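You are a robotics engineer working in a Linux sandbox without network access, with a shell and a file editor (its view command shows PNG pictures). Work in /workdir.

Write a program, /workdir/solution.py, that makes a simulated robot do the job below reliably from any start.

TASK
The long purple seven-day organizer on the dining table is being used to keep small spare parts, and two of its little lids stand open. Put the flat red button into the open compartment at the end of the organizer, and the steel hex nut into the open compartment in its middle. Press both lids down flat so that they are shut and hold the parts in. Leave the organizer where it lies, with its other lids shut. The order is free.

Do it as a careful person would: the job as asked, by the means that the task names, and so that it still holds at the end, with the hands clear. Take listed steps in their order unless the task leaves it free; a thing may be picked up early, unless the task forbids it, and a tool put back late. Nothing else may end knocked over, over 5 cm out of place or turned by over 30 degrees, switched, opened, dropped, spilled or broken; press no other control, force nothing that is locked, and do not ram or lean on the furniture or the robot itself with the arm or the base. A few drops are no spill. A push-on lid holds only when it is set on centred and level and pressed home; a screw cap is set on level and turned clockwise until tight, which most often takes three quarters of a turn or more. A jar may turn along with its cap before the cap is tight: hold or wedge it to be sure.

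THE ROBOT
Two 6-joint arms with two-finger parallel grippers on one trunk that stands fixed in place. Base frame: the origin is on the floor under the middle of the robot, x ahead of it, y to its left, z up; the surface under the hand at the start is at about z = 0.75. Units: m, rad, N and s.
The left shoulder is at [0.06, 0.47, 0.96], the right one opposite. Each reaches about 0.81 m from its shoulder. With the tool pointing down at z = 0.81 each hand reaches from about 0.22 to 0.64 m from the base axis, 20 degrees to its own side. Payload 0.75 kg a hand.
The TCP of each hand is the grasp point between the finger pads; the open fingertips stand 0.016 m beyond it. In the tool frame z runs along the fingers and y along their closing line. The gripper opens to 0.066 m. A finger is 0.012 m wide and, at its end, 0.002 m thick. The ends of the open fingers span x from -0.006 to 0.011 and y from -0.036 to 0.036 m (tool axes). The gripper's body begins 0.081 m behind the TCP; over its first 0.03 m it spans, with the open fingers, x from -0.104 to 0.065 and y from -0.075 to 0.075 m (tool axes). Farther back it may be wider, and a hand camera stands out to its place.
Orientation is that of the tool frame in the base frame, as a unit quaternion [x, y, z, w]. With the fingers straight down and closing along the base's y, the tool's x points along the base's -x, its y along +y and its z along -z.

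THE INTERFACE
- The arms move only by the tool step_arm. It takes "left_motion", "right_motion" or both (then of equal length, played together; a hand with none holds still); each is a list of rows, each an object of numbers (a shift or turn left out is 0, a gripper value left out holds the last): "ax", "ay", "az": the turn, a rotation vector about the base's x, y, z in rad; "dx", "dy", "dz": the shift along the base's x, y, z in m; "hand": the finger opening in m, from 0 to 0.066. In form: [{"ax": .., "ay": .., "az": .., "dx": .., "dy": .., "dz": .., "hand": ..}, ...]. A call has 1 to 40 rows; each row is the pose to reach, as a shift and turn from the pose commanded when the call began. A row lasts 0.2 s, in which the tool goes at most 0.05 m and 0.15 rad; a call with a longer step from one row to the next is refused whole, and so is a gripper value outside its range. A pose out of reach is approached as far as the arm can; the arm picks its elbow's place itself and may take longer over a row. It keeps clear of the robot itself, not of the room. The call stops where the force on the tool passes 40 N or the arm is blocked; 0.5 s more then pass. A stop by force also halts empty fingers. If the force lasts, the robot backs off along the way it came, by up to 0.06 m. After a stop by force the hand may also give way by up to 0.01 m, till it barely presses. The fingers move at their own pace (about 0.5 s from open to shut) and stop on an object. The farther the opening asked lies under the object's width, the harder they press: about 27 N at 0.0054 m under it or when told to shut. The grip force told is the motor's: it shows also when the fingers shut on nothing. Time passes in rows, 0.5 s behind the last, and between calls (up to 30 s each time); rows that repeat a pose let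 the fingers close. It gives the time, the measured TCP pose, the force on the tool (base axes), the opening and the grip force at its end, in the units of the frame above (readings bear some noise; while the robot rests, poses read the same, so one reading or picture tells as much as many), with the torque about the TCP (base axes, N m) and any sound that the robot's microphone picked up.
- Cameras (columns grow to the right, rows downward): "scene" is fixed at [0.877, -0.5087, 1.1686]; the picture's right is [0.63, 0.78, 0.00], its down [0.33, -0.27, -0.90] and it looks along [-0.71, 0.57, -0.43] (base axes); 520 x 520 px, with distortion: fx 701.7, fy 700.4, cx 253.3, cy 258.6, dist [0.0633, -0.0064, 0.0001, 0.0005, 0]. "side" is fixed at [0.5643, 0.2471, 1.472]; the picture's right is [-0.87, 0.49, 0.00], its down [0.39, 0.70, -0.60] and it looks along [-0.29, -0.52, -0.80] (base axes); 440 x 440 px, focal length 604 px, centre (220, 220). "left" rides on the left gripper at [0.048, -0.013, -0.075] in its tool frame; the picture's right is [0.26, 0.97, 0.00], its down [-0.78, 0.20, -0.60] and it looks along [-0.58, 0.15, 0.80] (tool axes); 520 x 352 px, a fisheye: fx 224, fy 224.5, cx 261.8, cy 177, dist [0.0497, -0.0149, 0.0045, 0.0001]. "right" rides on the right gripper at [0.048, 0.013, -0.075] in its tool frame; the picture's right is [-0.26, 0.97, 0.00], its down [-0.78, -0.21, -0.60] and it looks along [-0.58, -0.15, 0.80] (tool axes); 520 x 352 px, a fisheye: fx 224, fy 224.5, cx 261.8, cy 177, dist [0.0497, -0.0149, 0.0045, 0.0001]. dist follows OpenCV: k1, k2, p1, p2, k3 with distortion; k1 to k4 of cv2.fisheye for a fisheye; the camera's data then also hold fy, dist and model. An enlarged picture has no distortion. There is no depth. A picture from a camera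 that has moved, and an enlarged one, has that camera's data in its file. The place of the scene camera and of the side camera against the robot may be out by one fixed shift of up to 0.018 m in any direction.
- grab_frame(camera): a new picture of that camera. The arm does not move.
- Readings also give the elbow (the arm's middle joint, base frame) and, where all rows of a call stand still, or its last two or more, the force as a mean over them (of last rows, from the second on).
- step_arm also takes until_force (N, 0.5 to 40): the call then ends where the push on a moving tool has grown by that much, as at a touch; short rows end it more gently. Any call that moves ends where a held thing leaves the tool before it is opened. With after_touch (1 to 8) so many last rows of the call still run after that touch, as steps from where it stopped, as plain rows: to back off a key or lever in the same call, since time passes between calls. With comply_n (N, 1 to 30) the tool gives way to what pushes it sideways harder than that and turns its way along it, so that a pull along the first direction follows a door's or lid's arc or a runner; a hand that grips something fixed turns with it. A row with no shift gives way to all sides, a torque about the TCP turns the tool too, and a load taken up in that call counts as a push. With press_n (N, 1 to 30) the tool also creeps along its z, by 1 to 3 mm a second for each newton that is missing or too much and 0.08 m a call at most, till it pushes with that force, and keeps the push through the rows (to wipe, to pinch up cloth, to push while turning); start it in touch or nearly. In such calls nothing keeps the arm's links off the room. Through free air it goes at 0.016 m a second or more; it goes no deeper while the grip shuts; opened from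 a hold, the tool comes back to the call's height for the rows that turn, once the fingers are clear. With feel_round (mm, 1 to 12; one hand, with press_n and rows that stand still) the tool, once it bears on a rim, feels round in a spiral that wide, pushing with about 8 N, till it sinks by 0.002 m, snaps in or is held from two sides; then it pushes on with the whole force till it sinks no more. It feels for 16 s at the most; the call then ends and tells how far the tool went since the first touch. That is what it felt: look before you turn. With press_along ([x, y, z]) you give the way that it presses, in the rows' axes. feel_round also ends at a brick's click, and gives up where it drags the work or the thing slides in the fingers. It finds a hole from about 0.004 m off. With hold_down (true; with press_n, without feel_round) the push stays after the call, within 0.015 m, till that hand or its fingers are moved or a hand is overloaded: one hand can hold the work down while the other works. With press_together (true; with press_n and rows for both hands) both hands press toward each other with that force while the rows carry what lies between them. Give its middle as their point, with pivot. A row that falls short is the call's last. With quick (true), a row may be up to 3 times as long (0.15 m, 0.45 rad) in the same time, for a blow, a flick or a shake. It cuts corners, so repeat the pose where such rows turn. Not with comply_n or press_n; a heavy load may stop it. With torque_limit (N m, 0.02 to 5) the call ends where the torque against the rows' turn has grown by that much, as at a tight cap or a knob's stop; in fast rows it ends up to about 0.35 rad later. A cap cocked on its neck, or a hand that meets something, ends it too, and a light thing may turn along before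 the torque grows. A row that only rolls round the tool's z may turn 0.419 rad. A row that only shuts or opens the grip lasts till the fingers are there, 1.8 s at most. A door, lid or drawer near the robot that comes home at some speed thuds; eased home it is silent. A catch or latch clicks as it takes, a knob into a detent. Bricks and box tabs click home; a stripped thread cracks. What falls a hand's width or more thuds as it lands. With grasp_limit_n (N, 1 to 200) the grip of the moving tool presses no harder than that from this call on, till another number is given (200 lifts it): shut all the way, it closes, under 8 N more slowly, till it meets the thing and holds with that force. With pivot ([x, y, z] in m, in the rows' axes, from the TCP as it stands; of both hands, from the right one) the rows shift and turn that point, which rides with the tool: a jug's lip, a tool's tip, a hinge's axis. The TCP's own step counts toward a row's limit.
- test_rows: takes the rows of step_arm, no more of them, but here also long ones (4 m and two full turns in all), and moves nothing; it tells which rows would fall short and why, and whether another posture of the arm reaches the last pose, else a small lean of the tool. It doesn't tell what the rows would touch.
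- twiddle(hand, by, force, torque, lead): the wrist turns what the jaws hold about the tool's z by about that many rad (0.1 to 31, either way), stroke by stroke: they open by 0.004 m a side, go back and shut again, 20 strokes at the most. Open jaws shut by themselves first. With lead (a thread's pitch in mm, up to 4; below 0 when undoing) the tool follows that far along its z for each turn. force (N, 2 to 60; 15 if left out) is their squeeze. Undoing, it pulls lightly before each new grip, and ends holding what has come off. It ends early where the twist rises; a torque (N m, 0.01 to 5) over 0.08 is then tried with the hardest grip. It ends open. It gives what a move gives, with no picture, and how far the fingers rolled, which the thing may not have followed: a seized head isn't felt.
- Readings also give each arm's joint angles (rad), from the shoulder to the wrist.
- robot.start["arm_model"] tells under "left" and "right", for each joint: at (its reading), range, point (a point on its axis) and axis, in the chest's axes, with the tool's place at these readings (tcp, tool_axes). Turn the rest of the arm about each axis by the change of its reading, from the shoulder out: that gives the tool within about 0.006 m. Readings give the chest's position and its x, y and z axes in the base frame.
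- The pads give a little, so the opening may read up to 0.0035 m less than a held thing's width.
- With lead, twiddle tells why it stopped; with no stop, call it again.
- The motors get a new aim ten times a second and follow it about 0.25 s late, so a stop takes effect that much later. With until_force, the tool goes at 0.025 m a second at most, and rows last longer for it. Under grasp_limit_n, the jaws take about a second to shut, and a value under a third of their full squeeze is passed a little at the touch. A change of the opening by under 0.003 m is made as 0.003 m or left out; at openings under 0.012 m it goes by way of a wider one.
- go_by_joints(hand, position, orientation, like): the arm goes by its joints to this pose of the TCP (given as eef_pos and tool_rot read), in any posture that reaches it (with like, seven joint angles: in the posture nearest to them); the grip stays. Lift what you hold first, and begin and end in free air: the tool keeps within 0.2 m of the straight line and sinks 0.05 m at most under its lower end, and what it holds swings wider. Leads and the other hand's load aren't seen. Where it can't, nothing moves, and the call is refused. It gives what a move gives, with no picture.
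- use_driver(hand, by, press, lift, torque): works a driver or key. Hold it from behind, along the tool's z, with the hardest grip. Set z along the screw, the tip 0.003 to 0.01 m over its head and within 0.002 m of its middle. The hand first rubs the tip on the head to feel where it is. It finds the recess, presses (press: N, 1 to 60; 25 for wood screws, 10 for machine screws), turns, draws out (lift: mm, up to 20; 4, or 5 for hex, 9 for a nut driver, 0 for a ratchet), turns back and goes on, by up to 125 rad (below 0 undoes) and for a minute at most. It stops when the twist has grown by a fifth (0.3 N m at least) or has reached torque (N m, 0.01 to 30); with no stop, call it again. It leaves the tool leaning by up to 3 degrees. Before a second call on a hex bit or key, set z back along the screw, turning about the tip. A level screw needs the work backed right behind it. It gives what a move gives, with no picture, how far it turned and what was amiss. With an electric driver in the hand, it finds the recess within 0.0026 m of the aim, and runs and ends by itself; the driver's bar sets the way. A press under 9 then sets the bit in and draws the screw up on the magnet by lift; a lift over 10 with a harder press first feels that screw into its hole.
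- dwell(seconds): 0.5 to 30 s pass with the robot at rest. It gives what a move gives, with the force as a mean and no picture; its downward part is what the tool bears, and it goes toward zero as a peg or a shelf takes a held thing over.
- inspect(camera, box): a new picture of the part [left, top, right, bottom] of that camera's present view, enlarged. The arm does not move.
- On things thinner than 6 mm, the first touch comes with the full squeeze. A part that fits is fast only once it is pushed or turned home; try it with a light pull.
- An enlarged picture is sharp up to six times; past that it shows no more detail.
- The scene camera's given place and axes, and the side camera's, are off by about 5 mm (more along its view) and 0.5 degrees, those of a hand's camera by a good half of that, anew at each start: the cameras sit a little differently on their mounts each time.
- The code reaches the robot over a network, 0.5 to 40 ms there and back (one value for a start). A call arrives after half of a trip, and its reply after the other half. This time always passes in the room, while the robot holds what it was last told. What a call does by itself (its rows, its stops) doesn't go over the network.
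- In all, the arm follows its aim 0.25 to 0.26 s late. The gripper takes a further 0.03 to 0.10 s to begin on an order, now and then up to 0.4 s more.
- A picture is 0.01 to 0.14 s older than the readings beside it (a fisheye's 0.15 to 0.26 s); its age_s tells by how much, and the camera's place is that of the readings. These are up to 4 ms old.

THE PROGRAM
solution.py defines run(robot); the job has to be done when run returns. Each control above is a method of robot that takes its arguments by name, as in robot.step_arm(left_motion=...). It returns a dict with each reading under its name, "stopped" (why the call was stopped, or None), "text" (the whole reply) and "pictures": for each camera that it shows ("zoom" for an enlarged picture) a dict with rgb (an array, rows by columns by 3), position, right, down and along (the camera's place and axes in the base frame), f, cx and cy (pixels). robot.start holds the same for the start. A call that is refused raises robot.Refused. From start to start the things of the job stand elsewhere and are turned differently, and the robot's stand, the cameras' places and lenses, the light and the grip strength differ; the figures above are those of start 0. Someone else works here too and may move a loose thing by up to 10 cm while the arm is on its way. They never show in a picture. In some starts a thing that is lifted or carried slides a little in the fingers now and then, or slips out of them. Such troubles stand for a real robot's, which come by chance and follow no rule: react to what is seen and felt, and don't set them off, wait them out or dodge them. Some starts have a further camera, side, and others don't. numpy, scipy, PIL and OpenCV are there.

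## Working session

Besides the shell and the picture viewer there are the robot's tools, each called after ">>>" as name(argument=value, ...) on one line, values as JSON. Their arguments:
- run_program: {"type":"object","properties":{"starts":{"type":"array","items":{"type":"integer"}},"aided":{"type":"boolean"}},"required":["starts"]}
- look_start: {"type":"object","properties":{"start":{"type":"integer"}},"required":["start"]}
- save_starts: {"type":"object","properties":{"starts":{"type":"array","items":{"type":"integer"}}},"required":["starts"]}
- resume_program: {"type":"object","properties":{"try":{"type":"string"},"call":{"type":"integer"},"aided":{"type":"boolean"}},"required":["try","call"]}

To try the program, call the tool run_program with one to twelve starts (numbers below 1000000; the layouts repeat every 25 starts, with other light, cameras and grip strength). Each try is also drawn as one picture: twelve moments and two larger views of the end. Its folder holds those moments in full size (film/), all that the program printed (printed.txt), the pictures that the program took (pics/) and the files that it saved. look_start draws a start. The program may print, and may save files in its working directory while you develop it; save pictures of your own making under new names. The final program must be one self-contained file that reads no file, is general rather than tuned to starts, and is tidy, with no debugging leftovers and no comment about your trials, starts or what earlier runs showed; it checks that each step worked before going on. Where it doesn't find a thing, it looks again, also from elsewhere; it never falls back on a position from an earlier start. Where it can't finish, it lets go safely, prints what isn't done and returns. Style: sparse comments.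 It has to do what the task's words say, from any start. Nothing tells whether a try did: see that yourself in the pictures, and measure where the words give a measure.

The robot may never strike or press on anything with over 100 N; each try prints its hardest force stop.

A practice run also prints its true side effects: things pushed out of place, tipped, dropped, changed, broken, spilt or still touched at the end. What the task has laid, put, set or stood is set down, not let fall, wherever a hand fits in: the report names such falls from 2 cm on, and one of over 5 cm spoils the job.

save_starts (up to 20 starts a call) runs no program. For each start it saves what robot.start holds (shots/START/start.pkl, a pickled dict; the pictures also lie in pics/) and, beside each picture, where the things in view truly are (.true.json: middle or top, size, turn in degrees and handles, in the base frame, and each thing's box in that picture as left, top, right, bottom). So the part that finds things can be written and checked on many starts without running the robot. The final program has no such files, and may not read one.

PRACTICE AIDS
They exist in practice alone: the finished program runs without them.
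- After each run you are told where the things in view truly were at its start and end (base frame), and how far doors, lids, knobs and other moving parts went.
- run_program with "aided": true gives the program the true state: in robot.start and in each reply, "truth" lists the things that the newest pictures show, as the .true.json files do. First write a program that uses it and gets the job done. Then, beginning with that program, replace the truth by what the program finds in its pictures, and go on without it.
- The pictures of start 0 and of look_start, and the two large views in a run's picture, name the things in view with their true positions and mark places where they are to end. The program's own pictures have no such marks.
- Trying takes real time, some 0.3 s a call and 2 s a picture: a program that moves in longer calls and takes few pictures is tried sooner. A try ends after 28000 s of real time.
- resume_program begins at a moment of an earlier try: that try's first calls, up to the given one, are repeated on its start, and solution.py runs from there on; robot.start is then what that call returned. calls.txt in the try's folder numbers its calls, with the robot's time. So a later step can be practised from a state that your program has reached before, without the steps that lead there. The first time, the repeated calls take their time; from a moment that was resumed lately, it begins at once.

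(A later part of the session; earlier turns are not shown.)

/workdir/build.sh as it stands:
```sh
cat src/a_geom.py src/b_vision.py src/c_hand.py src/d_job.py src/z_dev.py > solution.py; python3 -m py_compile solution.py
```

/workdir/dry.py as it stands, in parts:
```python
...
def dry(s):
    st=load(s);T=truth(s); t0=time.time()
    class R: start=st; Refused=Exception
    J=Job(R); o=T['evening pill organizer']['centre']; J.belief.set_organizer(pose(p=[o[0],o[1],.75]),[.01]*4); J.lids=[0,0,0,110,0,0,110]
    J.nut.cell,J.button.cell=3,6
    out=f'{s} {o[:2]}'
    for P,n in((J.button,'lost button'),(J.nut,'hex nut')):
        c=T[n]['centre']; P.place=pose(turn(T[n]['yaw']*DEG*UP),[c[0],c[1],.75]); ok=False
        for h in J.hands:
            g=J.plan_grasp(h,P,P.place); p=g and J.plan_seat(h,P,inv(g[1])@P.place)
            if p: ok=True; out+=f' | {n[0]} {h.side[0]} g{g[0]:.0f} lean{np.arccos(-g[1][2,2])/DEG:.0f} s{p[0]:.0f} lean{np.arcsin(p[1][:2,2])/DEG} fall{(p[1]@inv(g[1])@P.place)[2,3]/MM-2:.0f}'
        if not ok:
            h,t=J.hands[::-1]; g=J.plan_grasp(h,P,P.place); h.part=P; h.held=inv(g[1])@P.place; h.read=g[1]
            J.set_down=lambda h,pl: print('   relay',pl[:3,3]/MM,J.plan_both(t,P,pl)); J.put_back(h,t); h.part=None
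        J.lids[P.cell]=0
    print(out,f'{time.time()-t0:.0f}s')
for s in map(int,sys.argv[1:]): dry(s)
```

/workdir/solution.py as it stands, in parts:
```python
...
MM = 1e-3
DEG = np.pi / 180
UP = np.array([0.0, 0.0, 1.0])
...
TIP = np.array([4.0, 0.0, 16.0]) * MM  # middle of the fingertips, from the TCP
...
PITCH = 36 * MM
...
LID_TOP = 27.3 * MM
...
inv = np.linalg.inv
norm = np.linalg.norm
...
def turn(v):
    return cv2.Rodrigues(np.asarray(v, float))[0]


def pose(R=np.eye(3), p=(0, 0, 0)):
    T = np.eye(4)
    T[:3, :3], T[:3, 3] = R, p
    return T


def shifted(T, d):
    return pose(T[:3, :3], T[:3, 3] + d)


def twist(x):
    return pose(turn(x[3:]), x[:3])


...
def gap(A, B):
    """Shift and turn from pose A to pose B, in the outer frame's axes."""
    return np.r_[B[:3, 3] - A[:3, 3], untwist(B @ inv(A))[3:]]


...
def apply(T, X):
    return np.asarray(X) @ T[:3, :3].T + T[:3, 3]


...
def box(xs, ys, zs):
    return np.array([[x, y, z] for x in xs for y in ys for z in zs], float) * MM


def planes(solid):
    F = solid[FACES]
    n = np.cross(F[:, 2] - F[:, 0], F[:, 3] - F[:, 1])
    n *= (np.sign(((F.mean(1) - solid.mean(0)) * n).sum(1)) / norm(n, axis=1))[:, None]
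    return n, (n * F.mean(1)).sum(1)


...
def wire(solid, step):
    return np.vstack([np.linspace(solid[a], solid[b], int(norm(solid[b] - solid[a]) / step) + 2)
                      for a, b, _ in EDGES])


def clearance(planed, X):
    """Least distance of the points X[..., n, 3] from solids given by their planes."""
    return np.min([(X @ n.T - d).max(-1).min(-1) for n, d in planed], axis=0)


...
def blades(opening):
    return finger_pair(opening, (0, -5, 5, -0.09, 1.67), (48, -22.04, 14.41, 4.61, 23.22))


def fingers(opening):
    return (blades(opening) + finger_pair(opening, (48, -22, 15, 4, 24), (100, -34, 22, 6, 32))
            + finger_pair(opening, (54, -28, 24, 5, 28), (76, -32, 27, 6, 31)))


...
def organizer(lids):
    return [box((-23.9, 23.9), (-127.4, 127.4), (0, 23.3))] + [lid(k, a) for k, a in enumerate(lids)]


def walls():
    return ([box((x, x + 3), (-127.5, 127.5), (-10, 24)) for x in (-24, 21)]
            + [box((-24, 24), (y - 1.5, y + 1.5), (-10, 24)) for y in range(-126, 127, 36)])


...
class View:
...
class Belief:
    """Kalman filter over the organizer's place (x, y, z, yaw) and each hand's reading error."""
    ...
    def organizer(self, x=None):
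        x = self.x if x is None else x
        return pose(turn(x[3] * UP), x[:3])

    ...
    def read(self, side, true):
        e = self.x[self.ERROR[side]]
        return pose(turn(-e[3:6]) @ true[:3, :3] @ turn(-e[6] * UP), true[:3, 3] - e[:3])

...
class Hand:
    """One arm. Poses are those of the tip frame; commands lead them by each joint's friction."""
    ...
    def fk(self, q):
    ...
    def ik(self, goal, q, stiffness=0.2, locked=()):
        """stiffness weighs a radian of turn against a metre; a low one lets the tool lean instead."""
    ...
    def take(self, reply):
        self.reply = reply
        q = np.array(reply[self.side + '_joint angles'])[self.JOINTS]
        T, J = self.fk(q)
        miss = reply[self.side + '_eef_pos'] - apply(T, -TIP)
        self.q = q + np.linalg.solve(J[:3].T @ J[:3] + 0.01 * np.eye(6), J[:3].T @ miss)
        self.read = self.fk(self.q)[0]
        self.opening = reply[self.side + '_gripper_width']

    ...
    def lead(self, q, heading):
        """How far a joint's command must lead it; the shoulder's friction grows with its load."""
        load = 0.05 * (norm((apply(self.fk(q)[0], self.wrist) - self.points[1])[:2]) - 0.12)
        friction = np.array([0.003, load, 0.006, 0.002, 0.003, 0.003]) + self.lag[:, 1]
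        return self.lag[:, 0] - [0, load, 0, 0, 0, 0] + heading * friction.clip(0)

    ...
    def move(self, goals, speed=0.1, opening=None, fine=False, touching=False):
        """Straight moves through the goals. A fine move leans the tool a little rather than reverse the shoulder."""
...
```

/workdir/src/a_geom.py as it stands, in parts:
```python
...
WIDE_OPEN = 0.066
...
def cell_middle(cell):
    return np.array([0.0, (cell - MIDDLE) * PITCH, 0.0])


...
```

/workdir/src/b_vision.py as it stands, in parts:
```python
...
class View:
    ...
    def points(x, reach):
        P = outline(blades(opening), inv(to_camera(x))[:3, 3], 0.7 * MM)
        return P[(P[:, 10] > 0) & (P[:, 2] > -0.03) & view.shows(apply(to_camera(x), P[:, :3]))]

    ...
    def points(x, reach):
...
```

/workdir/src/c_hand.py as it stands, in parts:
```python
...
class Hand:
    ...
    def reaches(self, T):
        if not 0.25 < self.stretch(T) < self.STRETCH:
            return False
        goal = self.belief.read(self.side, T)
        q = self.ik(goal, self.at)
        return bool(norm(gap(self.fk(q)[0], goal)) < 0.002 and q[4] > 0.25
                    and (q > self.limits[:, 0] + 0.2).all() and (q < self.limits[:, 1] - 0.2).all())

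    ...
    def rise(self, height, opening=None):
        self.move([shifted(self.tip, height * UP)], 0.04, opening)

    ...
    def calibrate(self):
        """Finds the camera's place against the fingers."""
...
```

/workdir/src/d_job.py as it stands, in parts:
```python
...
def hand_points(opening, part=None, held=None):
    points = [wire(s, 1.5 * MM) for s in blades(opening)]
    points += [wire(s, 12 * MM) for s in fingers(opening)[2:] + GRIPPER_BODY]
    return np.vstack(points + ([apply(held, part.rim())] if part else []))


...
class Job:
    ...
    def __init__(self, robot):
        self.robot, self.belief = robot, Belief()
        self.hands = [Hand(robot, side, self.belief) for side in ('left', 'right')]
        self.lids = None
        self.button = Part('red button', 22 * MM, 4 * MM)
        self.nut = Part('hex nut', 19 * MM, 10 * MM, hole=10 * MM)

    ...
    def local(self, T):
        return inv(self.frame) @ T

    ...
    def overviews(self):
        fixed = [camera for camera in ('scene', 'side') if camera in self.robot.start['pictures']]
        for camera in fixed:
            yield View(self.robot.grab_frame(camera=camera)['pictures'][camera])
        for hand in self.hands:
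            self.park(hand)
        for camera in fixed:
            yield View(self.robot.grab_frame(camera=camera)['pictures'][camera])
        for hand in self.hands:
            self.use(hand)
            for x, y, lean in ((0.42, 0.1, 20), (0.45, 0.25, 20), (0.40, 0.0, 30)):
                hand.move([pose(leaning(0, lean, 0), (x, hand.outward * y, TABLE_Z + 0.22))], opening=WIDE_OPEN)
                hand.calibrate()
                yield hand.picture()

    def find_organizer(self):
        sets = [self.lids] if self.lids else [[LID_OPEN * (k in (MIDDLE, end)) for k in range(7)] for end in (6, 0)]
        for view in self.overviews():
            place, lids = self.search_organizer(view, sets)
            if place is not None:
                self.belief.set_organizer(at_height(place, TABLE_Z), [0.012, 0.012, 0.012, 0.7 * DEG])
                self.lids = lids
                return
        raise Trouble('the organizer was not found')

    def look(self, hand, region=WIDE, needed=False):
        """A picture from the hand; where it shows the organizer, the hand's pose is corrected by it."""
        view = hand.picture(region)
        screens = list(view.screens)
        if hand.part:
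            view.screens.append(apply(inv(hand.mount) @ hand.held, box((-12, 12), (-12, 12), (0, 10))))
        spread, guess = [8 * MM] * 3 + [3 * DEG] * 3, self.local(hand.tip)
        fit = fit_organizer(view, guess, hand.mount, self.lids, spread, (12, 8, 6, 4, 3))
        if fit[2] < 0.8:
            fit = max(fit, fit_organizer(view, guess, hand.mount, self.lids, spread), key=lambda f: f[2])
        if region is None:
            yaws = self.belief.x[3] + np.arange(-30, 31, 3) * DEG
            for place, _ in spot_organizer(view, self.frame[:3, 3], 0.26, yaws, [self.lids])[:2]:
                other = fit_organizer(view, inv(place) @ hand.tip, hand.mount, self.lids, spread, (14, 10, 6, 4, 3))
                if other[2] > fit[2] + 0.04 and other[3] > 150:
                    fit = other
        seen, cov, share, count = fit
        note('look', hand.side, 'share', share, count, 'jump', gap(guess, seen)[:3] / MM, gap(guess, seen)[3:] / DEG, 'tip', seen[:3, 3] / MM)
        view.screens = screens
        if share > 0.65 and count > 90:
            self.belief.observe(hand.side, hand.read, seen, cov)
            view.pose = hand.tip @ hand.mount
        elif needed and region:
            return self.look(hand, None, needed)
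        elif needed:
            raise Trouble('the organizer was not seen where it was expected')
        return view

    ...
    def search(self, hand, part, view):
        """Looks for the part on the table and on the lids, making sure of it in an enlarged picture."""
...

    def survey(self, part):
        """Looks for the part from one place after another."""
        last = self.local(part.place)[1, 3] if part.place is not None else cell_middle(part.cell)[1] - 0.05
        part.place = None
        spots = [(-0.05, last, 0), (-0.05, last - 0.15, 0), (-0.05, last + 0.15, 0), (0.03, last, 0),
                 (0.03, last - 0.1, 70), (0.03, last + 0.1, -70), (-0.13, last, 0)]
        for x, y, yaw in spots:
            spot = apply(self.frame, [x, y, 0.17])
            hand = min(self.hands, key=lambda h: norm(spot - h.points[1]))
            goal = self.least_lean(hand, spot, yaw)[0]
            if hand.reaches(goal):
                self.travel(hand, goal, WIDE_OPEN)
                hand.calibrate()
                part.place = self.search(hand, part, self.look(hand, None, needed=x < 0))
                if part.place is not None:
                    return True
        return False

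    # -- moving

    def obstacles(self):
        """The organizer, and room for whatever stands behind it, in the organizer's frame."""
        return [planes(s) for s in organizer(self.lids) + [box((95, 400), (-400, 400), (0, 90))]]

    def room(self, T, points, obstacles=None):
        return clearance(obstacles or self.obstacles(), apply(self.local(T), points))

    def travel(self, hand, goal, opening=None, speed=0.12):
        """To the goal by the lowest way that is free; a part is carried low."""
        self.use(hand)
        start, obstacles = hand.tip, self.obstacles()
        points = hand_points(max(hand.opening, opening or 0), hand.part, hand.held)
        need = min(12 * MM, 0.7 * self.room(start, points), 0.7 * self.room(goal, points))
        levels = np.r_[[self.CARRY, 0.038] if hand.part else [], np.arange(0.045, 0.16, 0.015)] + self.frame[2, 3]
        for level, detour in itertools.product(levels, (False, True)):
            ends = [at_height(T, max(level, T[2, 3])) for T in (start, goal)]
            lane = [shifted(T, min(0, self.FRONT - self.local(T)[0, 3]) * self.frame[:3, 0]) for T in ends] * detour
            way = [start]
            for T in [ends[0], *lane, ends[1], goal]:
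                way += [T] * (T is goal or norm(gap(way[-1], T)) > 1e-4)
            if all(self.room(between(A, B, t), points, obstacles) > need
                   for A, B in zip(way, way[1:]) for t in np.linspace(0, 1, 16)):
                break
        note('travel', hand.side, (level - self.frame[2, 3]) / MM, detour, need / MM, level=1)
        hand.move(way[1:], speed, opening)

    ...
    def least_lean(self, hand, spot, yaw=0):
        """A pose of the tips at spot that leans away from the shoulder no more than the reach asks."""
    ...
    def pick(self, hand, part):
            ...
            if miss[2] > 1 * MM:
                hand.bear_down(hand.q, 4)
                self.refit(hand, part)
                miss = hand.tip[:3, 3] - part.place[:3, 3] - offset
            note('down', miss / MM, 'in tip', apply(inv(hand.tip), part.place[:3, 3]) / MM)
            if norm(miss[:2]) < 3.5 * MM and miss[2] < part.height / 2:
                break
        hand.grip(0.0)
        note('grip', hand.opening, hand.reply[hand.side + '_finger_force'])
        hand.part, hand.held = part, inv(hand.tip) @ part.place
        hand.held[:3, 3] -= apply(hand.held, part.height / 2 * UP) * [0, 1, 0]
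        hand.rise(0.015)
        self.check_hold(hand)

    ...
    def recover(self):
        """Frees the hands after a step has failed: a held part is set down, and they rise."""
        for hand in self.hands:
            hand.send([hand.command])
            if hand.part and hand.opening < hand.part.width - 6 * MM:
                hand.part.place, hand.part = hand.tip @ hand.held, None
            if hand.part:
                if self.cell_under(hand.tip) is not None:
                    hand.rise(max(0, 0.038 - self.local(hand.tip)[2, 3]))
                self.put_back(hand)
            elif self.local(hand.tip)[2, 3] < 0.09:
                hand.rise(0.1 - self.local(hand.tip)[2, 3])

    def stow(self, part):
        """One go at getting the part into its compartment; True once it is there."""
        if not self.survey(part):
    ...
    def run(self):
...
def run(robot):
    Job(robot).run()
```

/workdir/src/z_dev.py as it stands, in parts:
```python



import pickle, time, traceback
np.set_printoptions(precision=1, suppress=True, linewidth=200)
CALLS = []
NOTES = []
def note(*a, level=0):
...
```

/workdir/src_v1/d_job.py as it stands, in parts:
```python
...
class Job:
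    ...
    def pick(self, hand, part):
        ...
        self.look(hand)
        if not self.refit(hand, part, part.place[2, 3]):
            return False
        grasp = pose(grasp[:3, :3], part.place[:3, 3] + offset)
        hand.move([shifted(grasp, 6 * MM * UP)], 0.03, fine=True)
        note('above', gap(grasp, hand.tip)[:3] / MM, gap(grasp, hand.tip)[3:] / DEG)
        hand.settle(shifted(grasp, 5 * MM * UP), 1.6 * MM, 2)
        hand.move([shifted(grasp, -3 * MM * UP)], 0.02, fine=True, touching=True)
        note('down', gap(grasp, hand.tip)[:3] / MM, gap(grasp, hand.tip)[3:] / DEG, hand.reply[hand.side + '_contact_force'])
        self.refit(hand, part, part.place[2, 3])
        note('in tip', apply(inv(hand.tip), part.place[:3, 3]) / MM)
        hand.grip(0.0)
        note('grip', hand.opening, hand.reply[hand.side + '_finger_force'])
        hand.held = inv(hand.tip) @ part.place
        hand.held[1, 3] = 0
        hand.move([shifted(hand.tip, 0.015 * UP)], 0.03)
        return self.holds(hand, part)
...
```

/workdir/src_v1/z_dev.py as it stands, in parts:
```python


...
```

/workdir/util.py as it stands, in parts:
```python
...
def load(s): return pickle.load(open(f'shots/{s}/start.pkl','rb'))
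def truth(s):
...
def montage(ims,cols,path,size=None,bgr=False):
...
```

>>> run_program(starts=[0,7])

```text
start 0: the program ran to its end; ended at 5 s after 2 calls; force stops 0; side effects: none; picture: runs/006_start0/film.png
truly, at the start (base frame, m): lost button middle [0.388, -0.019, 0.752], turned -87.0 degrees; sunday cell of the evening pill organizer top [0.51, -0.047, 0.752], turned -90.0 degrees; hex nut middle [0.375, -0.257, 0.755], turned 26.0 degrees; wednesday cell of the evening pill organizer top [0.51, -0.155, 0.752], turned -90.0 degrees; sunday lid of the evening pill organizer middle [0.545, -0.047, 0.802], turned to 110.0 degrees (shut 0.0, open 110.0); wednesday lid of the evening pill organizer middle [0.545, -0.155, 0.802], turned to 110.0 degrees (shut 0.0, open 110.0); saturday lid of the evening pill organizer middle [0.505, -0.263, 0.776], turned to -0.0 degrees (shut 0.0, open 110.0); friday lid of the evening pill organizer middle [0.505, -0.227, 0.776], turned to -0.0 degrees (shut 0.0, open 110.0); thursday lid of the evening pill organizer middle [0.505, -0.191, 0.776], turned to -0.0 degrees (shut 0.0, open 110.0); monday lid of the evening pill organizer middle [0.505, -0.083, 0.776], turned to -0.0 degrees (shut 0.0, open 110.0); tuesday lid of the evening pill organizer middle [0.505, -0.119, 0.776], turned to -0.0 degrees (shut 0.0, open 110.0); evening pill organizer middle [0.51, -0.155, 0.762], turned -90.0 degrees; fork middle [0.5, -0.435, 0.752], turned 0.0 degrees; bunch of keys middle [0.62, 0.25, 0.753], turned -90.0 degrees; apple middle [0.703, -0.122, 0.788], turned -91.0 degrees
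truly, at the end (base frame, m): lost button middle [0.388, -0.019, 0.752], turned -87.0 degrees; sunday cell of the evening pill organizer top [0.51, -0.047, 0.752], turned -90.0 degrees; hex nut middle [0.375, -0.257, 0.755], turned 26.0 degrees; wednesday cell of the evening pill organizer top [0.51, -0.155, 0.752], turned -90.0 degrees; sunday lid of the evening pill organizer middle [0.545, -0.047, 0.802], turned to 110.0 degrees (shut 0.0, open 110.0); wednesday lid of the evening pill organizer middle [0.545, -0.155, 0.802], turned to 110.0 degrees (shut 0.0, open 110.0); saturday lid of the evening pill organizer middle [0.505, -0.263, 0.776], turned to -0.0 degrees (shut 0.0, open 110.0); friday lid of the evening pill organizer middle [0.505, -0.227, 0.776], turned to -0.0 degrees (shut 0.0, open 110.0); thursday lid of the evening pill organizer middle [0.505, -0.191, 0.776], turned to -0.0 degrees (shut 0.0, open 110.0); evening pill organizer middle [0.51, -0.155, 0.762], turned -90.0 degrees; tuesday lid of the evening pill organizer middle [0.505, -0.119, 0.776], turned to -0.0 degrees (shut 0.0, open 110.0); fork middle [0.5, -0.435, 0.752], turned 0.0 degrees; monday lid of the evening pill organizer middle [0.505, -0.083, 0.776], turned to -0.0 degrees (shut 0.0, open 110.0); bunch of keys middle [0.62, 0.25, 0.753], turned -90.0 degrees; apple middle [0.703, -0.122, 0.788], turned -91.0 degrees
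truly, parts that move: sunday lid of the evening pill organizer turns from 0 (shut) to 110 (open) degrees: 110 at the start, 110 to 110 on the way, 110 at the end; wednesday lid of the evening pill organizer turns from 0 (shut) to 110 (open) degrees: 110 at the start, 110 to 110 on the way, 110 at the end; saturday lid of the evening pill organizer turns from 0 (shut) to 110 (open) degrees: -0 at the start, -0 to -0 on the way, -0 at the end; friday lid of the evening pill organizer turns from 0 (shut) to 110 (open) degrees: -0 at the start, -0 to -0 on the way, -0 at the end; thursday lid of the evening pill organizer turns from 0 (shut) to 110 (open) degrees: -0 at the start, -0 to -0 on the way, -0 at the end; monday lid of the evening pill organizer turns from 0 (shut) to 110 (open) degrees: -0 at the start, -0 to -0 on the way, -0 at the end; tuesday lid of the evening pill organizer turns from 0 (shut) to 110 (open) degrees: -0 at the start, -0 to -0 on the way, -0 at the end
Traceback (most recent call last):
  File "solution.py", line 1236, in run
    try: _run(Spy(robot))
         ~~~~^^^^^^^^^^^^
  File "solution.py", line 1215, in run
    Job(robot).run()
    ~~~~~~~~~~~~~~^^
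  File "solution.py", line 1206, in run
    if not self.attempt(self.stow, part, 8):
           ~~~~~~~~~~~~^^^^^^^^^^^^^^^^^^^^
  File "solution.py", line 1195, in attempt
    if step(argument):
       ~~~~^^^^^^^^^^
  File "solution.py", line 1115, in stow
    if not self.survey(part):
           ~~~~~~~~~~~^^^^^^
  File "solution.py", line 829, in survey
    self.travel(hand, goal, WIDE_OPEN)
    ~~~~~~~~~~~^^^^^^^^^^^^^^^^^^^^^^^
  File "solution.py", line 857, in travel
    way += [T] * (T is goal or norm(gap(way[-1], T)) > 1e-4)
           ~~~~^~~~~~~~~~~~~~~~~~~~~~~~~~~~~~~~~~~~~~~~~~~~~
TypeError: can't multiply sequence by non-int of type 'numpy.bool'

start 7: the program ran to its end; ended at 4 s after 2 calls; force stops 0; side effects: none; picture: runs/006_start7/film.png
truly, at the start (base frame, m): lost button middle [0.49, 0.097, 0.752], turned -64.0 degrees; sunday cell of the evening pill organizer top [0.56, 0.153, 0.752], turned -90.0 degrees; hex nut middle [0.479, -0.152, 0.755], turned 165.0 degrees; wednesday cell of the evening pill organizer top [0.56, 0.045, 0.752], turned -90.0 degrees; sunday lid of the evening pill organizer middle [0.595, 0.153, 0.802], turned to 110.0 degrees (shut 0.0, open 110.0); wednesday lid of the evening pill organizer middle [0.595, 0.045, 0.802], turned to 110.0 degrees (shut 0.0, open 110.0); saturday lid of the evening pill organizer middle [0.555, -0.063, 0.776], turned to -0.0 degrees (shut 0.0, open 110.0); friday lid of the evening pill organizer middle [0.555, -0.027, 0.776], turned to -0.0 degrees (shut 0.0, open 110.0); monday lid of the evening pill organizer middle [0.555, 0.117, 0.776], turned to -0.0 degrees (shut 0.0, open 110.0); thursday lid of the evening pill organizer middle [0.555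, 0.009, 0.776], turned to -0.0 degrees (shut 0.0, open 110.0); tuesday lid of the evening pill organizer middle [0.555, 0.081, 0.776], turned to -0.0 degrees (shut 0.0, open 110.0); fork middle [0.55, -0.235, 0.752], turned 0.0 degrees; evening pill organizer middle [0.56, 0.045, 0.762], turned -90.0 degrees
truly, at the end (base frame, m): lost button middle [0.49, 0.097, 0.752], turned -64.0 degrees; sunday cell of the evening pill organizer top [0.56, 0.153, 0.752], turned -90.0 degrees; hex nut middle [0.479, -0.152, 0.755], turned 165.0 degrees; wednesday cell of the evening pill organizer top [0.56, 0.045, 0.752], turned -90.0 degrees; sunday lid of the evening pill organizer middle [0.595, 0.153, 0.802], turned to 110.0 degrees (shut 0.0, open 110.0); wednesday lid of the evening pill organizer middle [0.595, 0.045, 0.802], turned to 110.0 degrees (shut 0.0, open 110.0); fork middle [0.55, -0.235, 0.752], turned 0.0 degrees; monday lid of the evening pill organizer middle [0.555, 0.117, 0.776], turned to -0.0 degrees (shut 0.0, open 110.0); tuesday lid of the evening pill organizer middle [0.555, 0.081, 0.776], turned to -0.0 degrees (shut 0.0, open 110.0); sausage middle [0.611, -0.434, 0.767]; dinner plate middle [0.61, -0.435, 0.763], turned -90.0 degrees; evening pill organizer middle [0.56, 0.045, 0.762], turned -90.0 degrees; thursday lid of the evening pill organizer middle [0.555, 0.009, 0.776], turned to -0.0 degrees (shut 0.0, open 110.0); saturday lid of the evening pill organizer middle [0.555, -0.063, 0.776], turned to -0.0 degrees (shut 0.0, open 110.0); friday lid of the evening pill organizer middle [0.555, -0.027, 0.776], turned to -0.0 degrees (shut 0.0, open 110.0)
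truly, parts that move: sunday lid of the evening pill organizer turns from 0 (shut) to 110 (open) degrees: 110 at the start, 110 to 110 on the way, 110 at the end; wednesday lid of the evening pill organizer turns from 0 (shut) to 110 (open) degrees: 110 at the start, 110 to 110 on the way, 110 at the end; saturday lid of the evening pill organizer turns from 0 (shut) to 110 (open) degrees: -0 at the start, -0 to -0 on the way, -0 at the end; friday lid of the evening pill organizer turns from 0 (shut) to 110 (open) degrees: -0 at the start, -0 to -0 on the way, -0 at the end; monday lid of the evening pill organizer turns from 0 (shut) to 110 (open) degrees: -0 at the start, -0 to -0 on the way, -0 at the end; thursday lid of the evening pill organizer turns from 0 (shut) to 110 (open) degrees: -0 at the start, -0 to -0 on the way, -0 at the end; tuesday lid of the evening pill organizer turns from 0 (shut) to 110 (open) degrees: -0 at the start, -0 to -0 on the way, -0 at the end
Traceback (most recent call last):
  File "solution.py", line 1236, in run
    try: _run(Spy(robot))
         ~~~~^^^^^^^^^^^^
  File "solution.py", line 1215, in run
    Job(robot).run()
    ~~~~~~~~~~~~~~^^
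  File "solution.py", line 1206, in run
    if not self.attempt(self.stow, part, 8):
           ~~~~~~~~~~~~^^^^^^^^^^^^^^^^^^^^
  File "solution.py", line 1195, in attempt
    if step(argument):
       ~~~~^^^^^^^^^^
  File "solution.py", line 1115, in stow
    if not self.survey(part):
           ~~~~~~~~~~~^^^^^^
  File "solution.py", line 829, in survey
    self.travel(hand, goal, WIDE_OPEN)
    ~~~~~~~~~~~^^^^^^^^^^^^^^^^^^^^^^^
  File "solution.py", line 857, in travel
    way += [T] * (T is goal or norm(gap(way[-1], T)) > 1e-4)
           ~~~~^~~~~~~~~~~~~~~~~~~~~~~~~~~~~~~~~~~~~~~~~~~~~
TypeError: can't multiply sequence by non-int of type 'numpy.bool'
```

```bash
cd /workdir && python3 - <<'E'
def sub(path, old, new):
    s=open(path).read(); assert s.count(old)==1, (path, old, s.count(old)); open(path,'w').write(s.replace(old,new))
sub('src/d_job.py','''            way = [start]
            for T in [ends[0], *lane, ends[1], goal]:
                way += [T] * (T is goal or norm(gap(way[-1], T)) > 1e-4)
''','''            way = [start, ends[0], *lane, ends[1], goal]
            way = [A for A, B in zip(way, way[1:]) if norm(gap(A, B)) > 1e-4] + [goal]
''')
sub('src/d_job.py',"hand.move(way[1:], speed, opening)","hand.move(way[1:] or way, speed, opening)")
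E
sh build.sh; nproc; cat > fake.py <<'E'
# offline stand-in with ideal kinematics and a ray caster; only for catching logic errors
import sys,copy,time; from util import *
import solution as S
from solution import *
def prism(poly,z0,z1):
    e=np.roll(poly,-1,0)-poly; n=np.c_[e[:,1],-e[:,0],0*e[:,0]]; n/=norm(n,axis=1)[:,None]
    n*=np.sign(((poly-poly.mean(0))*n[:,:2]).sum(1))[:,None]
    return np.vstack([n,UP,-UP]),np.r_[(n[:,:2]*poly).sum(1),z1,-z0]
def put(T,pl):
    n=pl[0]@T[:3,:3].T; return n,pl[1]+n@T[:3,3]
a=np.arange(7)*60*DEG+30*DEG; C=np.c_[np.cos(a),np.sin(a)]/np.cos(30*DEG)
NUT=[prism(np.array([C[k]*.0095,C[k+1]*.0095,C[k+1]*.005,C[k]*.005]),0,.01) for k in range(6)]
a=np.arange(24)*np.pi/12; BUT=[prism(np.c_[np.cos(a),np.sin(a)]*.011,0,.004)]
class Refused(Exception): pass
class Fake:
    replay=True; Refused=Refused
    def __init__(s,n,events=()):
        s.start=st=load(n); T=truth(n); s.events=list(events); s.n=0; s.log=[]
        o=T['evening pill organizer']['centre']; s.O=pose(p=[o[0],o[1],.75]); s.lids=[0,0,0,110,0,0,110]; s.latched=set()
        s.P={k:pose(turn(T[m]['yaw']*DEG*UP),[*T[m]['centre'][:2],.75]) for k,m in(('nut','hex nut'),('button','lost button'))}
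        s.H={d:Hand(s,d,Belief()) for d in('left','right')}
        s.mount={d:inv(h.read)@View(st['pictures'][d]).pose for d,h in s.H.items()}
        s.open={d:.066 for d in s.H}; s.held={d:None for d in s.H}; s.worst=1
    W={'nut':.019,'button':.022}
    def drop(s,k):
        T=s.P[k]; l=apply(inv(s.O),T[:3,3]); c=round(l[1]/PITCH)+3; z=0
        if -.034<l[0]<.024 and 0<=c<7: z=.002 if s.lids[c]>60 else LID_TOP
        s.log.append(f'{k} falls {(l[2]-z)/MM:.0f} to {l[:2]/MM}'); s.P[k]=pose(turn(np.arctan2(T[1,0],T[0,0])*UP),[*T[:2,3],.75+z])
    def step_arm(s,**k):
        (d,rows),=[(a[:-7],b) for a,b in k.items() if a.endswith('_motion')]; h=s.H[d]; tcp=pose(p=-TIP); c0=h.command@tcp; heard=None; stopped=None; s.n+=1
        assert 1<=len(rows)<=40; last=c0
        for r in rows:
            c=pose(turn([r['ax'],r['ay'],r['az']])@c0[:3,:3],c0[:3,3]+[r['dx'],r['dy'],r['dz']]); g=gap(last,c); last=c
            assert norm(g[:3])<=.05 and norm(g[3:])<=.15 and 0<=r.get('hand',0)<=.066
            h.command=c@inv(tcp); qc=h.ik(h.command,h.q); lo=qc-h.lead(qc,np.ones(6)); hi=qc-h.lead(qc,-np.ones(6)); q=h.q.clip(lo,hi); T=h.fk(q)[0]
            P=apply(inv(s.O)@T,np.vstack([wire(b,2*MM) for b in blades(s.open[d])])); low=P[np.argmin(P[:,2])]; cell=round(low[1]/PITCH)+3; floor=0
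            if -.034<low[0]<.024 and 0<=cell<7 and (s.lids[cell]<60): floor=LID_TOP
            if s.open[d]<.002 and 0<=cell<7 and low[2]<.078 and s.lids[cell]>0 and norm(low[[0,2]]-[.024,.025])<.056:
                ang=np.arctan2(low[2]-LID_TOP,.024-low[0])/DEG
                if s.lids[cell]-25<ang<s.lids[cell]: s.lids[cell]=max(ang,0.01)
            if low[2]<floor:
                if floor and floor-low[2]>.012 and cell not in s.latched: s.latched.add(cell); s.lids[cell]=0; heard='click'
                if floor and floor-low[2]>.003: q=h.q; T=h.fk(q)[0]
                else: q=h.ik(shifted(T,(floor-low[2])*UP),q); T=h.fk(q)[0]
            h.q,h.read=q,T
            if s.open[d]>.002 or low[2]>.085:
                pts=hand_points(s.open[d]); room=clearance([planes(b) for b in walls()+organizer(s.lids)[1:]],apply(inv(s.O)@T,pts))
                if room<-0.0005 and room<s.worst: s.log.append(f'HIT {room/MM:.1f} call {len(S.CALLS)}'); s.worst=room
            if 'hand' in r:
                w=r['hand']
                if s.held[d] and w>s.W[s.held[d][0]]: k0=s.held[d][0]; s.held[d]=None; s.drop(k0)
                for n,p in s.P.items():
                    l=apply(inv(T),p[:3,3])
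                    if not s.held[d] and w<s.W[n]<s.open[d] and abs(l[0])<.008 and abs(l[1])<s.open[d]/2 and -.005<l[2]<.005: H=inv(T)@p; H[1,3]=0; s.held[d]=[n,H]
                s.open[d]=s.W[s.held[d][0]]-.001 if s.held[d] else w
            if s.held[d]: s.P[s.held[d][0]]=T@s.held[d][1]
            for e in list(s.events):
                out=e(s,d,T)
                if out:
                    s.events.remove(e); s.log.append(f'event {out} call {len(S.CALLS)}')
                    if out=='slip': stopped='the held thing left the tool'; h.command=T
            if stopped: break
        R=dict(stopped=stopped,text='',pictures={})
        if heard: R['heard']=heard
        for d,h in s.H.items(): R.update({d+'_joint angles':np.insert(h.q,2,0),d+'_eef_pos':apply(h.read,-TIP),d+'_gripper_width':s.open[d],d+'_contact_force':[0,0,0],d+'_moment':[0,0,0],d+'_finger_force':0})
        return R
    def render(s,cam,T,rays):
        D=rays@T[:3,:3].T; e=T[:3,3]; sol=[]
        for b in walls()+organizer(s.lids)[1:]+[box((-24,24),(-127,127),(0,2))]: sol.append((put(s.O,planes(b)),(110,55,160),apply(s.O,b)))
        sol+=[(put(s.P['nut'],p),(200,200,195),apply(s.P['nut'],box((-12,12),(-12,12),(0,10)))) for p in NUT]+[(put(s.P['button'],p),(190,50,40),apply(s.P['button'],box((-12,12),(-12,12),(0,5)))) for p in BUT]
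        for d,h in s.H.items(): sol+=[(put(h.read,planes(b)),(25,25,25),apply(h.read,b)) for b in fingers(s.open[d])]
        t=np.where(D[:,2]<0,(.75-e[2])/np.minimum(D[:,2],-1e-9),9); col=np.tile([170.,115,65],(len(D),1)); U=D/norm(D,axis=1)[:,None]
        for (n,dd),c,V in sol:
            m=V.mean(0)-e; r=norm(V-V.mean(0),axis=1).max(); I=np.nonzero(U@m>np.sqrt(max(m@m-r*r,0)) if m@m>r*r else np.ones(len(D)))[0]
            al=D[I]@n.T; tt=(dd-n@e)/np.where(np.abs(al)<1e-12,1e-12,al); tin=np.where(al<0,tt,0); f=tin.argmax(1); t0=tin.max(1)
            hit=(t0<np.where(al>=0,tt,9).min(1))&(t0<t[I]); t[I[hit]]=t0[hit]; z=(e[2]+D[I[hit],2]*t0[hit]-.75)
            col[I[hit]]=np.array(c)*(0.6+0.4*n[f[hit],2:3]+.1*n[f[hit],:1])*np.where(z<.0025,.6,1)[:,None]
        return col
    def shot(s,cam,box=None):
        pic=dict(s.start['pictures'][cam]); T=s.H[cam].read@s.mount[cam] if cam in s.H else View(pic).pose; hh,ww=pic['rgb'].shape[:2]
        def ray(u,v):
            xy=np.stack([(u-pic['cx'])/pic['f'],(v-pic['cy'])/pic.get('fy',pic['f'])],-1); r=norm(xy,axis=-1,keepdims=True)+1e-9
            if pic.get('model')=='fisheye':
                a=r.copy()
                for _ in range(6): a=r/(1+sum(k*a**(2*i+2) for i,k in enumerate(pic['dist'])))
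                return np.concatenate([xy/r*np.sin(a),np.cos(a)],-1)
            if 'dist' in pic: xy=xy/(1+pic['dist'][0]*r**2)
            return np.concatenate([xy,1+0*r],-1)
        if box:
            c=ray(np.array(box[::2],float),np.array(box[1::2],float)); c=c[:,:2]/np.maximum(c[:,2:],.2); f=520/np.abs(c[1]-c[0]).max(); m=c.mean(0)
            pic=dict(f=f,cx=260-f*m[0],cy=260-f*m[1]); hh=ww=520
        u,v=np.meshgrid(np.arange(ww)+.5,np.arange(hh)+.5)
        pic.update(rgb=s.render(cam,T,ray(u,v).reshape(-1,3)).reshape(hh,ww,3).astype(np.uint8),position=T[:3,3],right=T[:3,0],down=T[:3,1],along=T[:3,2])
        return dict(text='',pictures={'zoom' if box else cam:pic})
    def grab_frame(s,camera): return s.shot(camera)
    def inspect(s,camera,box): return s.shot(camera,box)
def move_part(k,dist,by):
    def e(s,d,T):
        if norm(T[:3,3]-s.P[k][:3,3])<dist: s.P[k]=shifted(s.P[k],by); return 'moved '+k
    return e
def move_box(k,by,yaw=0):
    def e(s,d,T):
        if s.held[d] and s.held[d][0]==k and T[2,3]>.77:
            N=pose(turn(yaw*DEG*UP),s.O[:3,3]+by)
            for n,p in s.P.items():
                if n!=k and p[2,3]>.751: s.P[n]=N@inv(s.O)@p
            s.O=N; return 'moved organizer'
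    return e
def slip(k,xrel):
    def e(s,d,T):
        if s.held[d] and s.held[d][0]==k and T[2,3]>.77 and T[0,3]-s.O[0,3]>xrel: s.held[d]=None; s.open[d]=0; s.drop(k); return 'slip'
    return e
def slide(k,by):
    def e(s,d,T):
        if s.held[d] and s.held[d][0]==k and T[2,3]>.77: s.held[d][1]=twist(np.array(by,float))@s.held[d][1]; return 'slide'
    return e
CASES={'none':lambda:[],
 'far':lambda:[move_part('button',.12,[-.03,.08,0]),move_part('nut',.12,[0,-.09,0])],
 'near':lambda:[move_part('button',.03,[-.02,.04,0]),move_part('nut',.008,[-.03,.02,0])],
 'box':lambda:[move_box('button',[0.01,.036,0]),move_box('nut',[0.02,-.08,0],15)],
 'slip':lambda:[slip('button',-.2),slip('nut',-.04),slip('nut',-.005)],
 'slide':lambda:[slide('button',[.004,0,0,0,.3,0]),slide('nut',[-.003,0,.004,0,-.3,0])]}
if __name__=='__main__':
    n,case=int(sys.argv[1]),sys.argv[2]; t0=time.time(); F=Fake(n,CASES[case]()); S.run(F)
    if hasattr(S,'NOTES'): open(f'/tmp/notes_{n}_{case}.txt','w').write('\n'.join(S.NOTES))
    print(n,case,'END',{k:apply(inv(F.O),p[:3,3])/MM for k,p in F.P.items()},F.lids[3::3],F.latched,F.n,f'{time.time()-t0:.0f}s',F.log)
E
python3 fake.py 0 none
```

```text
2
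Trying again: the organizer was not seen where it was expected
Trying again: the organizer was not seen where it was expected
Trying again: the organizer was not seen where it was expected
Trying again: the organizer was not seen where it was expected
Trying again: the organizer was not seen where it was expected
Trying again: the organizer was not seen where it was expected
Trying again: the organizer was not seen where it was expected
Trying again: the organizer was not seen where it was expected
Not done: the red button is not in its compartment.
Trying again: the organizer was not seen where it was expected
Trying again: the organizer was not seen where it was expected
Trying again: the organizer was not seen where it was expected
Trying again: the organizer was not seen where it was expected
Trying again: the organizer was not seen where it was expected
Trying again: the organizer was not seen where it was expected
Trying again: the organizer was not seen where it was expected
Trying again: the organizer was not seen where it was expected
Not done: the hex nut is not in its compartment.
0 none END {'nut': array([-135., -102.,    0.]), 'button': array([-122.,  136.,    0.])} [110, 110] set() 58 23s []
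```

```bash
cd /workdir && head -12 /tmp/notes_0_none.txt | cut -c1-220; python3 - <<'E'
import fake,solution as S
from util import *
F=fake.Fake(0); S.run(F)
ims=[c[2]['pictures'][k]['rgb'] for c in S.CALLS for k in c[2]['pictures']][:4]
montage(ims,4,'m.png',(360,360))
E
```

```text
  [2] move left 14 miss [0.1 0.1 0.1] lag [-3. -15.7 6. -1.4 -3. -3. ] F [0, 0, 0] st 0.361
  [2] travel right 45.0 False 12.0
  [3] move right 10 miss [-0. 0. 0.] lag [3. 0. -6. 2. 3. 3.] F [0, 0, 0] st 0.577
    [4] pic (160, 70, 360, 210) [0. -0. -0.] 526.23 274.12 362.52
[4] mount right [45.2 11.6 -90.5] 1.0
    [5] pic None [0. 0. -0.] 224.0 261.8 177.0
[5] look right share 0.687 448 jump [0.5 -0.6 -0.3] [-0. -0.2 0.1] tip [-49.5 57.4 169.7]
  [5] travel right 45.0 False 12.0
  [6] move right 7 miss [0. 0. 0.3] lag [-3. -33.6 6. 2. -3. -3. ] F [0, 0, 0] st 0.495
    [7] pic None [0. 0. -0.] 224.0 261.8 177.0
[7] look right share 0.618 377 jump [-0.3 0.2 -0.1] [-0.1 -0.2 0. ] tip [-50.2 -91.8 170.2]
  [9] travel right 45.0 False 12.0
Trying again: the organizer was not seen where it was expected
Trying again: the organizer was not seen where it was expected
Trying again: the organizer was not seen where it was expected
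Trying again: the organizer was not seen where it was expected
Trying again: the organizer was not seen where it was expected
Trying again: the organizer was not seen where it was expected
Trying again: the organizer was not seen where it was expected
Trying again: the organizer was not seen where it was expected
Not done: the red button is not in its compartment.
Trying again: the organizer was not seen where it was expected
Trying again: the organizer was not seen where it was expected
Trying again: the organizer was not seen where it was expected
Trying again: the organizer was not seen where it was expected
Trying again: the organizer was not seen where it was expected
Trying again: the organizer was not seen where it was expected
Trying again: the organizer was not seen where it was expected
Trying again: the organizer was not seen where it was expected
Not done: the hex nut is not in its compartment.
```

View /workdir/m.png

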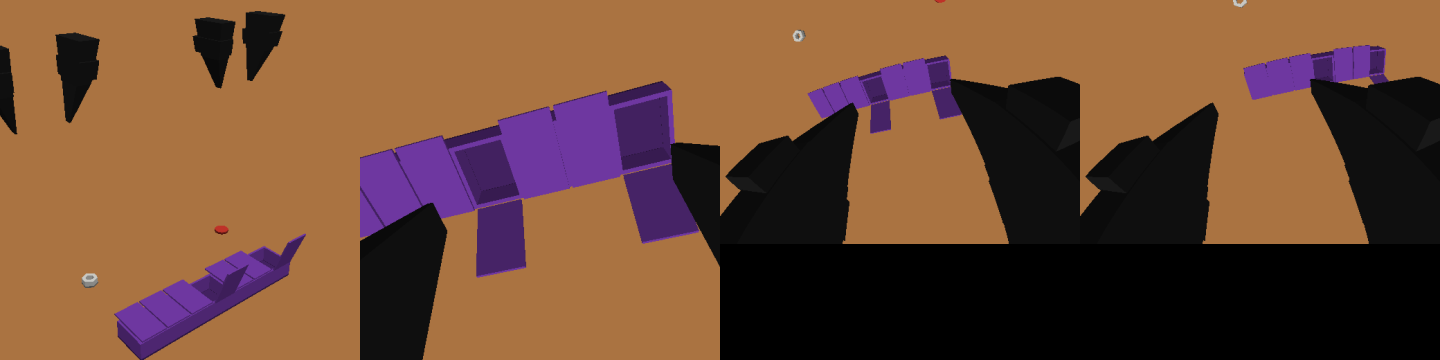

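```bash
cd /workdir && cat > ed.py <<'E'
def sub(path, old, new):
    path='/workdir/'+path
    s=open(path).read(); assert s.count(old)==1, (path, old, s.count(old)); open(path,'w').write(s.replace(old,new))
def between(path, a, b, new):
    path='/workdir/'+path
    s=open(path).read(); assert s.count(a)==1,(a,s.count(a)); i=s.index(a); j=s.index(b,i+1); open(path,'w').write(s[:i]+new+s[j:])
E
python3 - <<'E'
from ed import *
sub('fake.py',"np.where(z<.0025,.6,1)[:,None]","(np.where(z<.0025,.5,np.where(z<.0265,.7,1))[:,None] if c[2]==160 else 1)")
between('src/d_job.py','    def survey(','    # -- moving','''    def survey(self, part):
        """Looks for the part from one place after another."""
        last = self.local(part.place)[1, 3] if part.place is not None else 0.9 * cell_middle(part.cell)[1] - 0.03
        part.place = None
        spots = [(-0.06, np.clip(last, -0.12, 0.12), 0)]
        spots += [(x, last + y, 0) for y in (0, 0.14, -0.14) for x in (-0.13, -0.04)]
        spots += [(0.04, last, 0), (0.04, last - 0.1, 70), (0.04, last + 0.1, -70), (-0.19, last, 0)]
        for k, (x, y, yaw) in enumerate(spots):
            spot = apply(self.frame, [x, y, 0.17])
            hand = min(self.hands, key=lambda h: norm(spot - h.points[1]))
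            goal = self.least_lean(hand, spot, yaw)[0]
            if hand.reaches(goal):
                self.travel(hand, goal, WIDE_OPEN)
                hand.calibrate()
                part.place = self.search(hand, part, self.look(hand, None, needed=k == 0))
                if part.place is not None:
                    return True
        return False

''')
sub('src/d_job.py',"""        elif needed:
            raise""","""        elif needed:
            self.lost = True
            raise""")
sub('src/d_job.py',"        self.lids = None\n","        self.lids, self.lost = None, True\n")
sub('src/d_job.py',"                self.lids = lids\n","                self.lids, self.lost = lids, False\n")
sub('src/d_job.py',"""                hand.rise(0.1 - self.local(hand.tip)[2, 3])
""","""                hand.rise(0.1 - self.local(hand.tip)[2, 3])
        if self.lost:
            self.find_organizer()
""")
E
sh build.sh; (python3 fake.py 0 none; python3 fake.py 1 slip) > /tmp/a.txt & (python3 fake.py 7 none; python3 fake.py 2 slide) > /tmp/b.txt; wait; cat /tmp/a.txt /tmp/b.txt | cut -c1-600 | tail -40
```

```text
0 none END {'nut': array([ 1.6, -0.1,  2. ]), 'button': array([  3.8, 109.2,   2. ])} [0, 0] {3, 6} 52 57s ['button falls 13 to [  3.8 109.2]', 'nut falls 7 to [ 1.6 -0.1]']
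Trying again: the left arm was stopped: the held thing left the tool
Trying again: the right arm was stopped: the held thing left the tool
Trying again: the left hand cannot get at the hex nut
Trying again: the left hand cannot get at the hex nut
Trying again: the left hand cannot get at the hex nut
Trying again: the left hand cannot get at the hex nut
Trying again: the left hand cannot get at the hex nut
Trying again: the left hand cannot get at the hex nut
Trying again: the left hand cannot get at the hex nut
Not done: the hex nut is not in its compartment.
1 slip END {'nut': array([-34.6,  -0. ,   0. ]), 'button': array([  3.6, 106.6,   2. ])} [110, 0] {6} 79 99s ['button falls 25 to [-64.1 209.9]', 'event slip call 20', 'button falls 15 to [  3.6 106.6]', 'nut falls 37 to [-34.6  -0. ]', 'event slip call 98']
Trying again: the hex nut is not where it was seen
Trying again: the hex nut is not where it was seen
Trying again: the hex nut is not where it was seen
Trying again: the hex nut is not where it was seen
Trying again: the hex nut is not where it was seen
Trying again: the hex nut is not where it was seen
Trying again: the hex nut is not where it was seen
Not done: the hex nut is not in its compartment.
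7 none END {'nut': array([-139.5,  -79.9,    0. ]), 'button': array([  2.7, 107.7,   2. ])} [110, 0] {6} 95 123s ['button falls 11 to [  2.7 107.7]', 'nut falls 0 to [-139.5  -79.9]']
2 slide END {'nut': array([1.9, 3.4, 2. ]), 'button': array([  2.6, 108.3,   2. ])} [0, 0] {3, 6} 51 38s ['event slide call 18', 'button falls 11 to [  2.6 108.3]', 'event slide call 69', 'nut falls 4 to [1.9 3.4]']
```

```bash
cd /workdir && grep -v ' pic ' /tmp/notes_7_none.txt | grep -n -A14 'costs hex' | sed -n 17,50p | cut -c1-200
```

```text
107:[86] costs hex nut [57. inf]
108-  [87] move right 15 miss [-0. 0. -0.1] lag [-3. -15.9 6. -2. 3. -3. ] F [0, 0, 0] st 0.362
109-  [87] travel left 45.0 False 12.0
110-  [88] move left 18 miss [-0. 0. -0.1] lag [3. -0. -6. 2. 3. -3.] F [0, 0, 0] st 0.557
111-[89] look left share 1.0 29 jump [-0.2 -0. 0.9] [0.1 0.2 0. ] tip [-137.4 -82.5 52.6]
112-[90] find hex nut 0.533 0.417 30 [-139.4 -80.2 -1.3]
113-  [92] move left 7 miss [0. -0. 0.1] lag [3. -43.1 -6. 2. 3. -3. ] F [0, 0, 0] st 0.563
114-  [94] move left 18 miss [-0. 0. 0.] lag [-3. -15.8 6. 2. 3. -3. ] F [0, 0, 0] st 0.361
115-  [94] travel right 45.0 False 12.0
116-  [95] move right 16 miss [-0. -0. -0.2] lag [3. -0. -6. -2. 3. 3.] F [0, 0, 0] st 0.581
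117-[96] look right share 0.943 793 jump [-1.1 0.1 -0.2] [0. -0.3 -0. ] tip [-61.1 -80.1 169.7]
118-  [97] travel right 45.0 False 12.0
119-  [98] move right 3 miss [0. 0. 0.4] lag [3. -42.6 -6. 2. 3. 3. ] F [0, 0, 0] st 0.582
120-[99] look right share 0.971 435 jump [1.7 0.1 0.4] [-0.1 0.5 0. ] tip [-128.3 -80. 170.8]
121-[100] find hex nut 0.862 1.0 72 [-139.3 -80.1 0. ]
122:[100] costs hex nut [57. inf]
123-  [101] move right 15 miss [0. 0. -0.1] lag [-3. -15.9 6. -2. 3. -3. ] F [0, 0, 0] st 0.362
124-  [101] travel left 45.0 False 12.0
125-  [102] move left 18 miss [-0. 0. -0.1] lag [3. -0. -6. 2. 3. -3.] F [0, 0, 0] st 0.557
126-[103] look left share 1.0 29 jump [-0.2 -0. 0.8] [0.1 0.2 0. ] tip [-137.4 -82.5 52.5]
127-[104] find hex nut 0.545 0.389 28 [-139.4 -80.1 -1.3]
128-  [106] move left 7 miss [0. -0. 0.1] lag [3. -43.1 -6. 2. 3. -3. ] F [0, 0, 0] st 0.563
129-  [108] move left 18 miss [-0. 0. 0.] lag [-3. -15.8 6. 2. 3. -3. ] F [0, 0, 0] st 0.361
130-  [108] travel right 45.0 False 12.0
131-  [109] move right 16 miss [-0. -0. -0.1] lag [3. 0. -6. -2. 3. 3.] F [0, 0, 0] st 0.582
132-[110] look right share 0.92 774 jump [-0.7 0.1 0.1] [0. -0.2 -0. ] tip [-60.7 -80. 170. ]
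133-  [111] travel right 45.0 False 12.0
134-  [112] move right 3 miss [0. 0. 0.3] lag [3. -42.6 -6. 2. 3. 3. ] F [0, 0, 0] st 0.581
135-[113] look right share 0.973 436 jump [1.4 0.1 0.4] [-0.1 0.4 0. ] tip [-128.6 -80. 170.7]
136-[114] find hex nut 0.862 1.0 72 [-139.3 -80.1 0.2]
137:[114] costs hex nut [57. inf]
138-  [115] move right 15 miss [0. 0. -0.1] lag [-3. -15.9 6. -2. 3. -3. ] F [0, 0, 0] st 0.362
139-  [115] travel left 45.0 False 12.0
140-  [116] move left 18 miss [-0. 0. -0.1] lag [3. -0. -6. 2. 3. -3.] F [0, 0, 0] st 0.557
```

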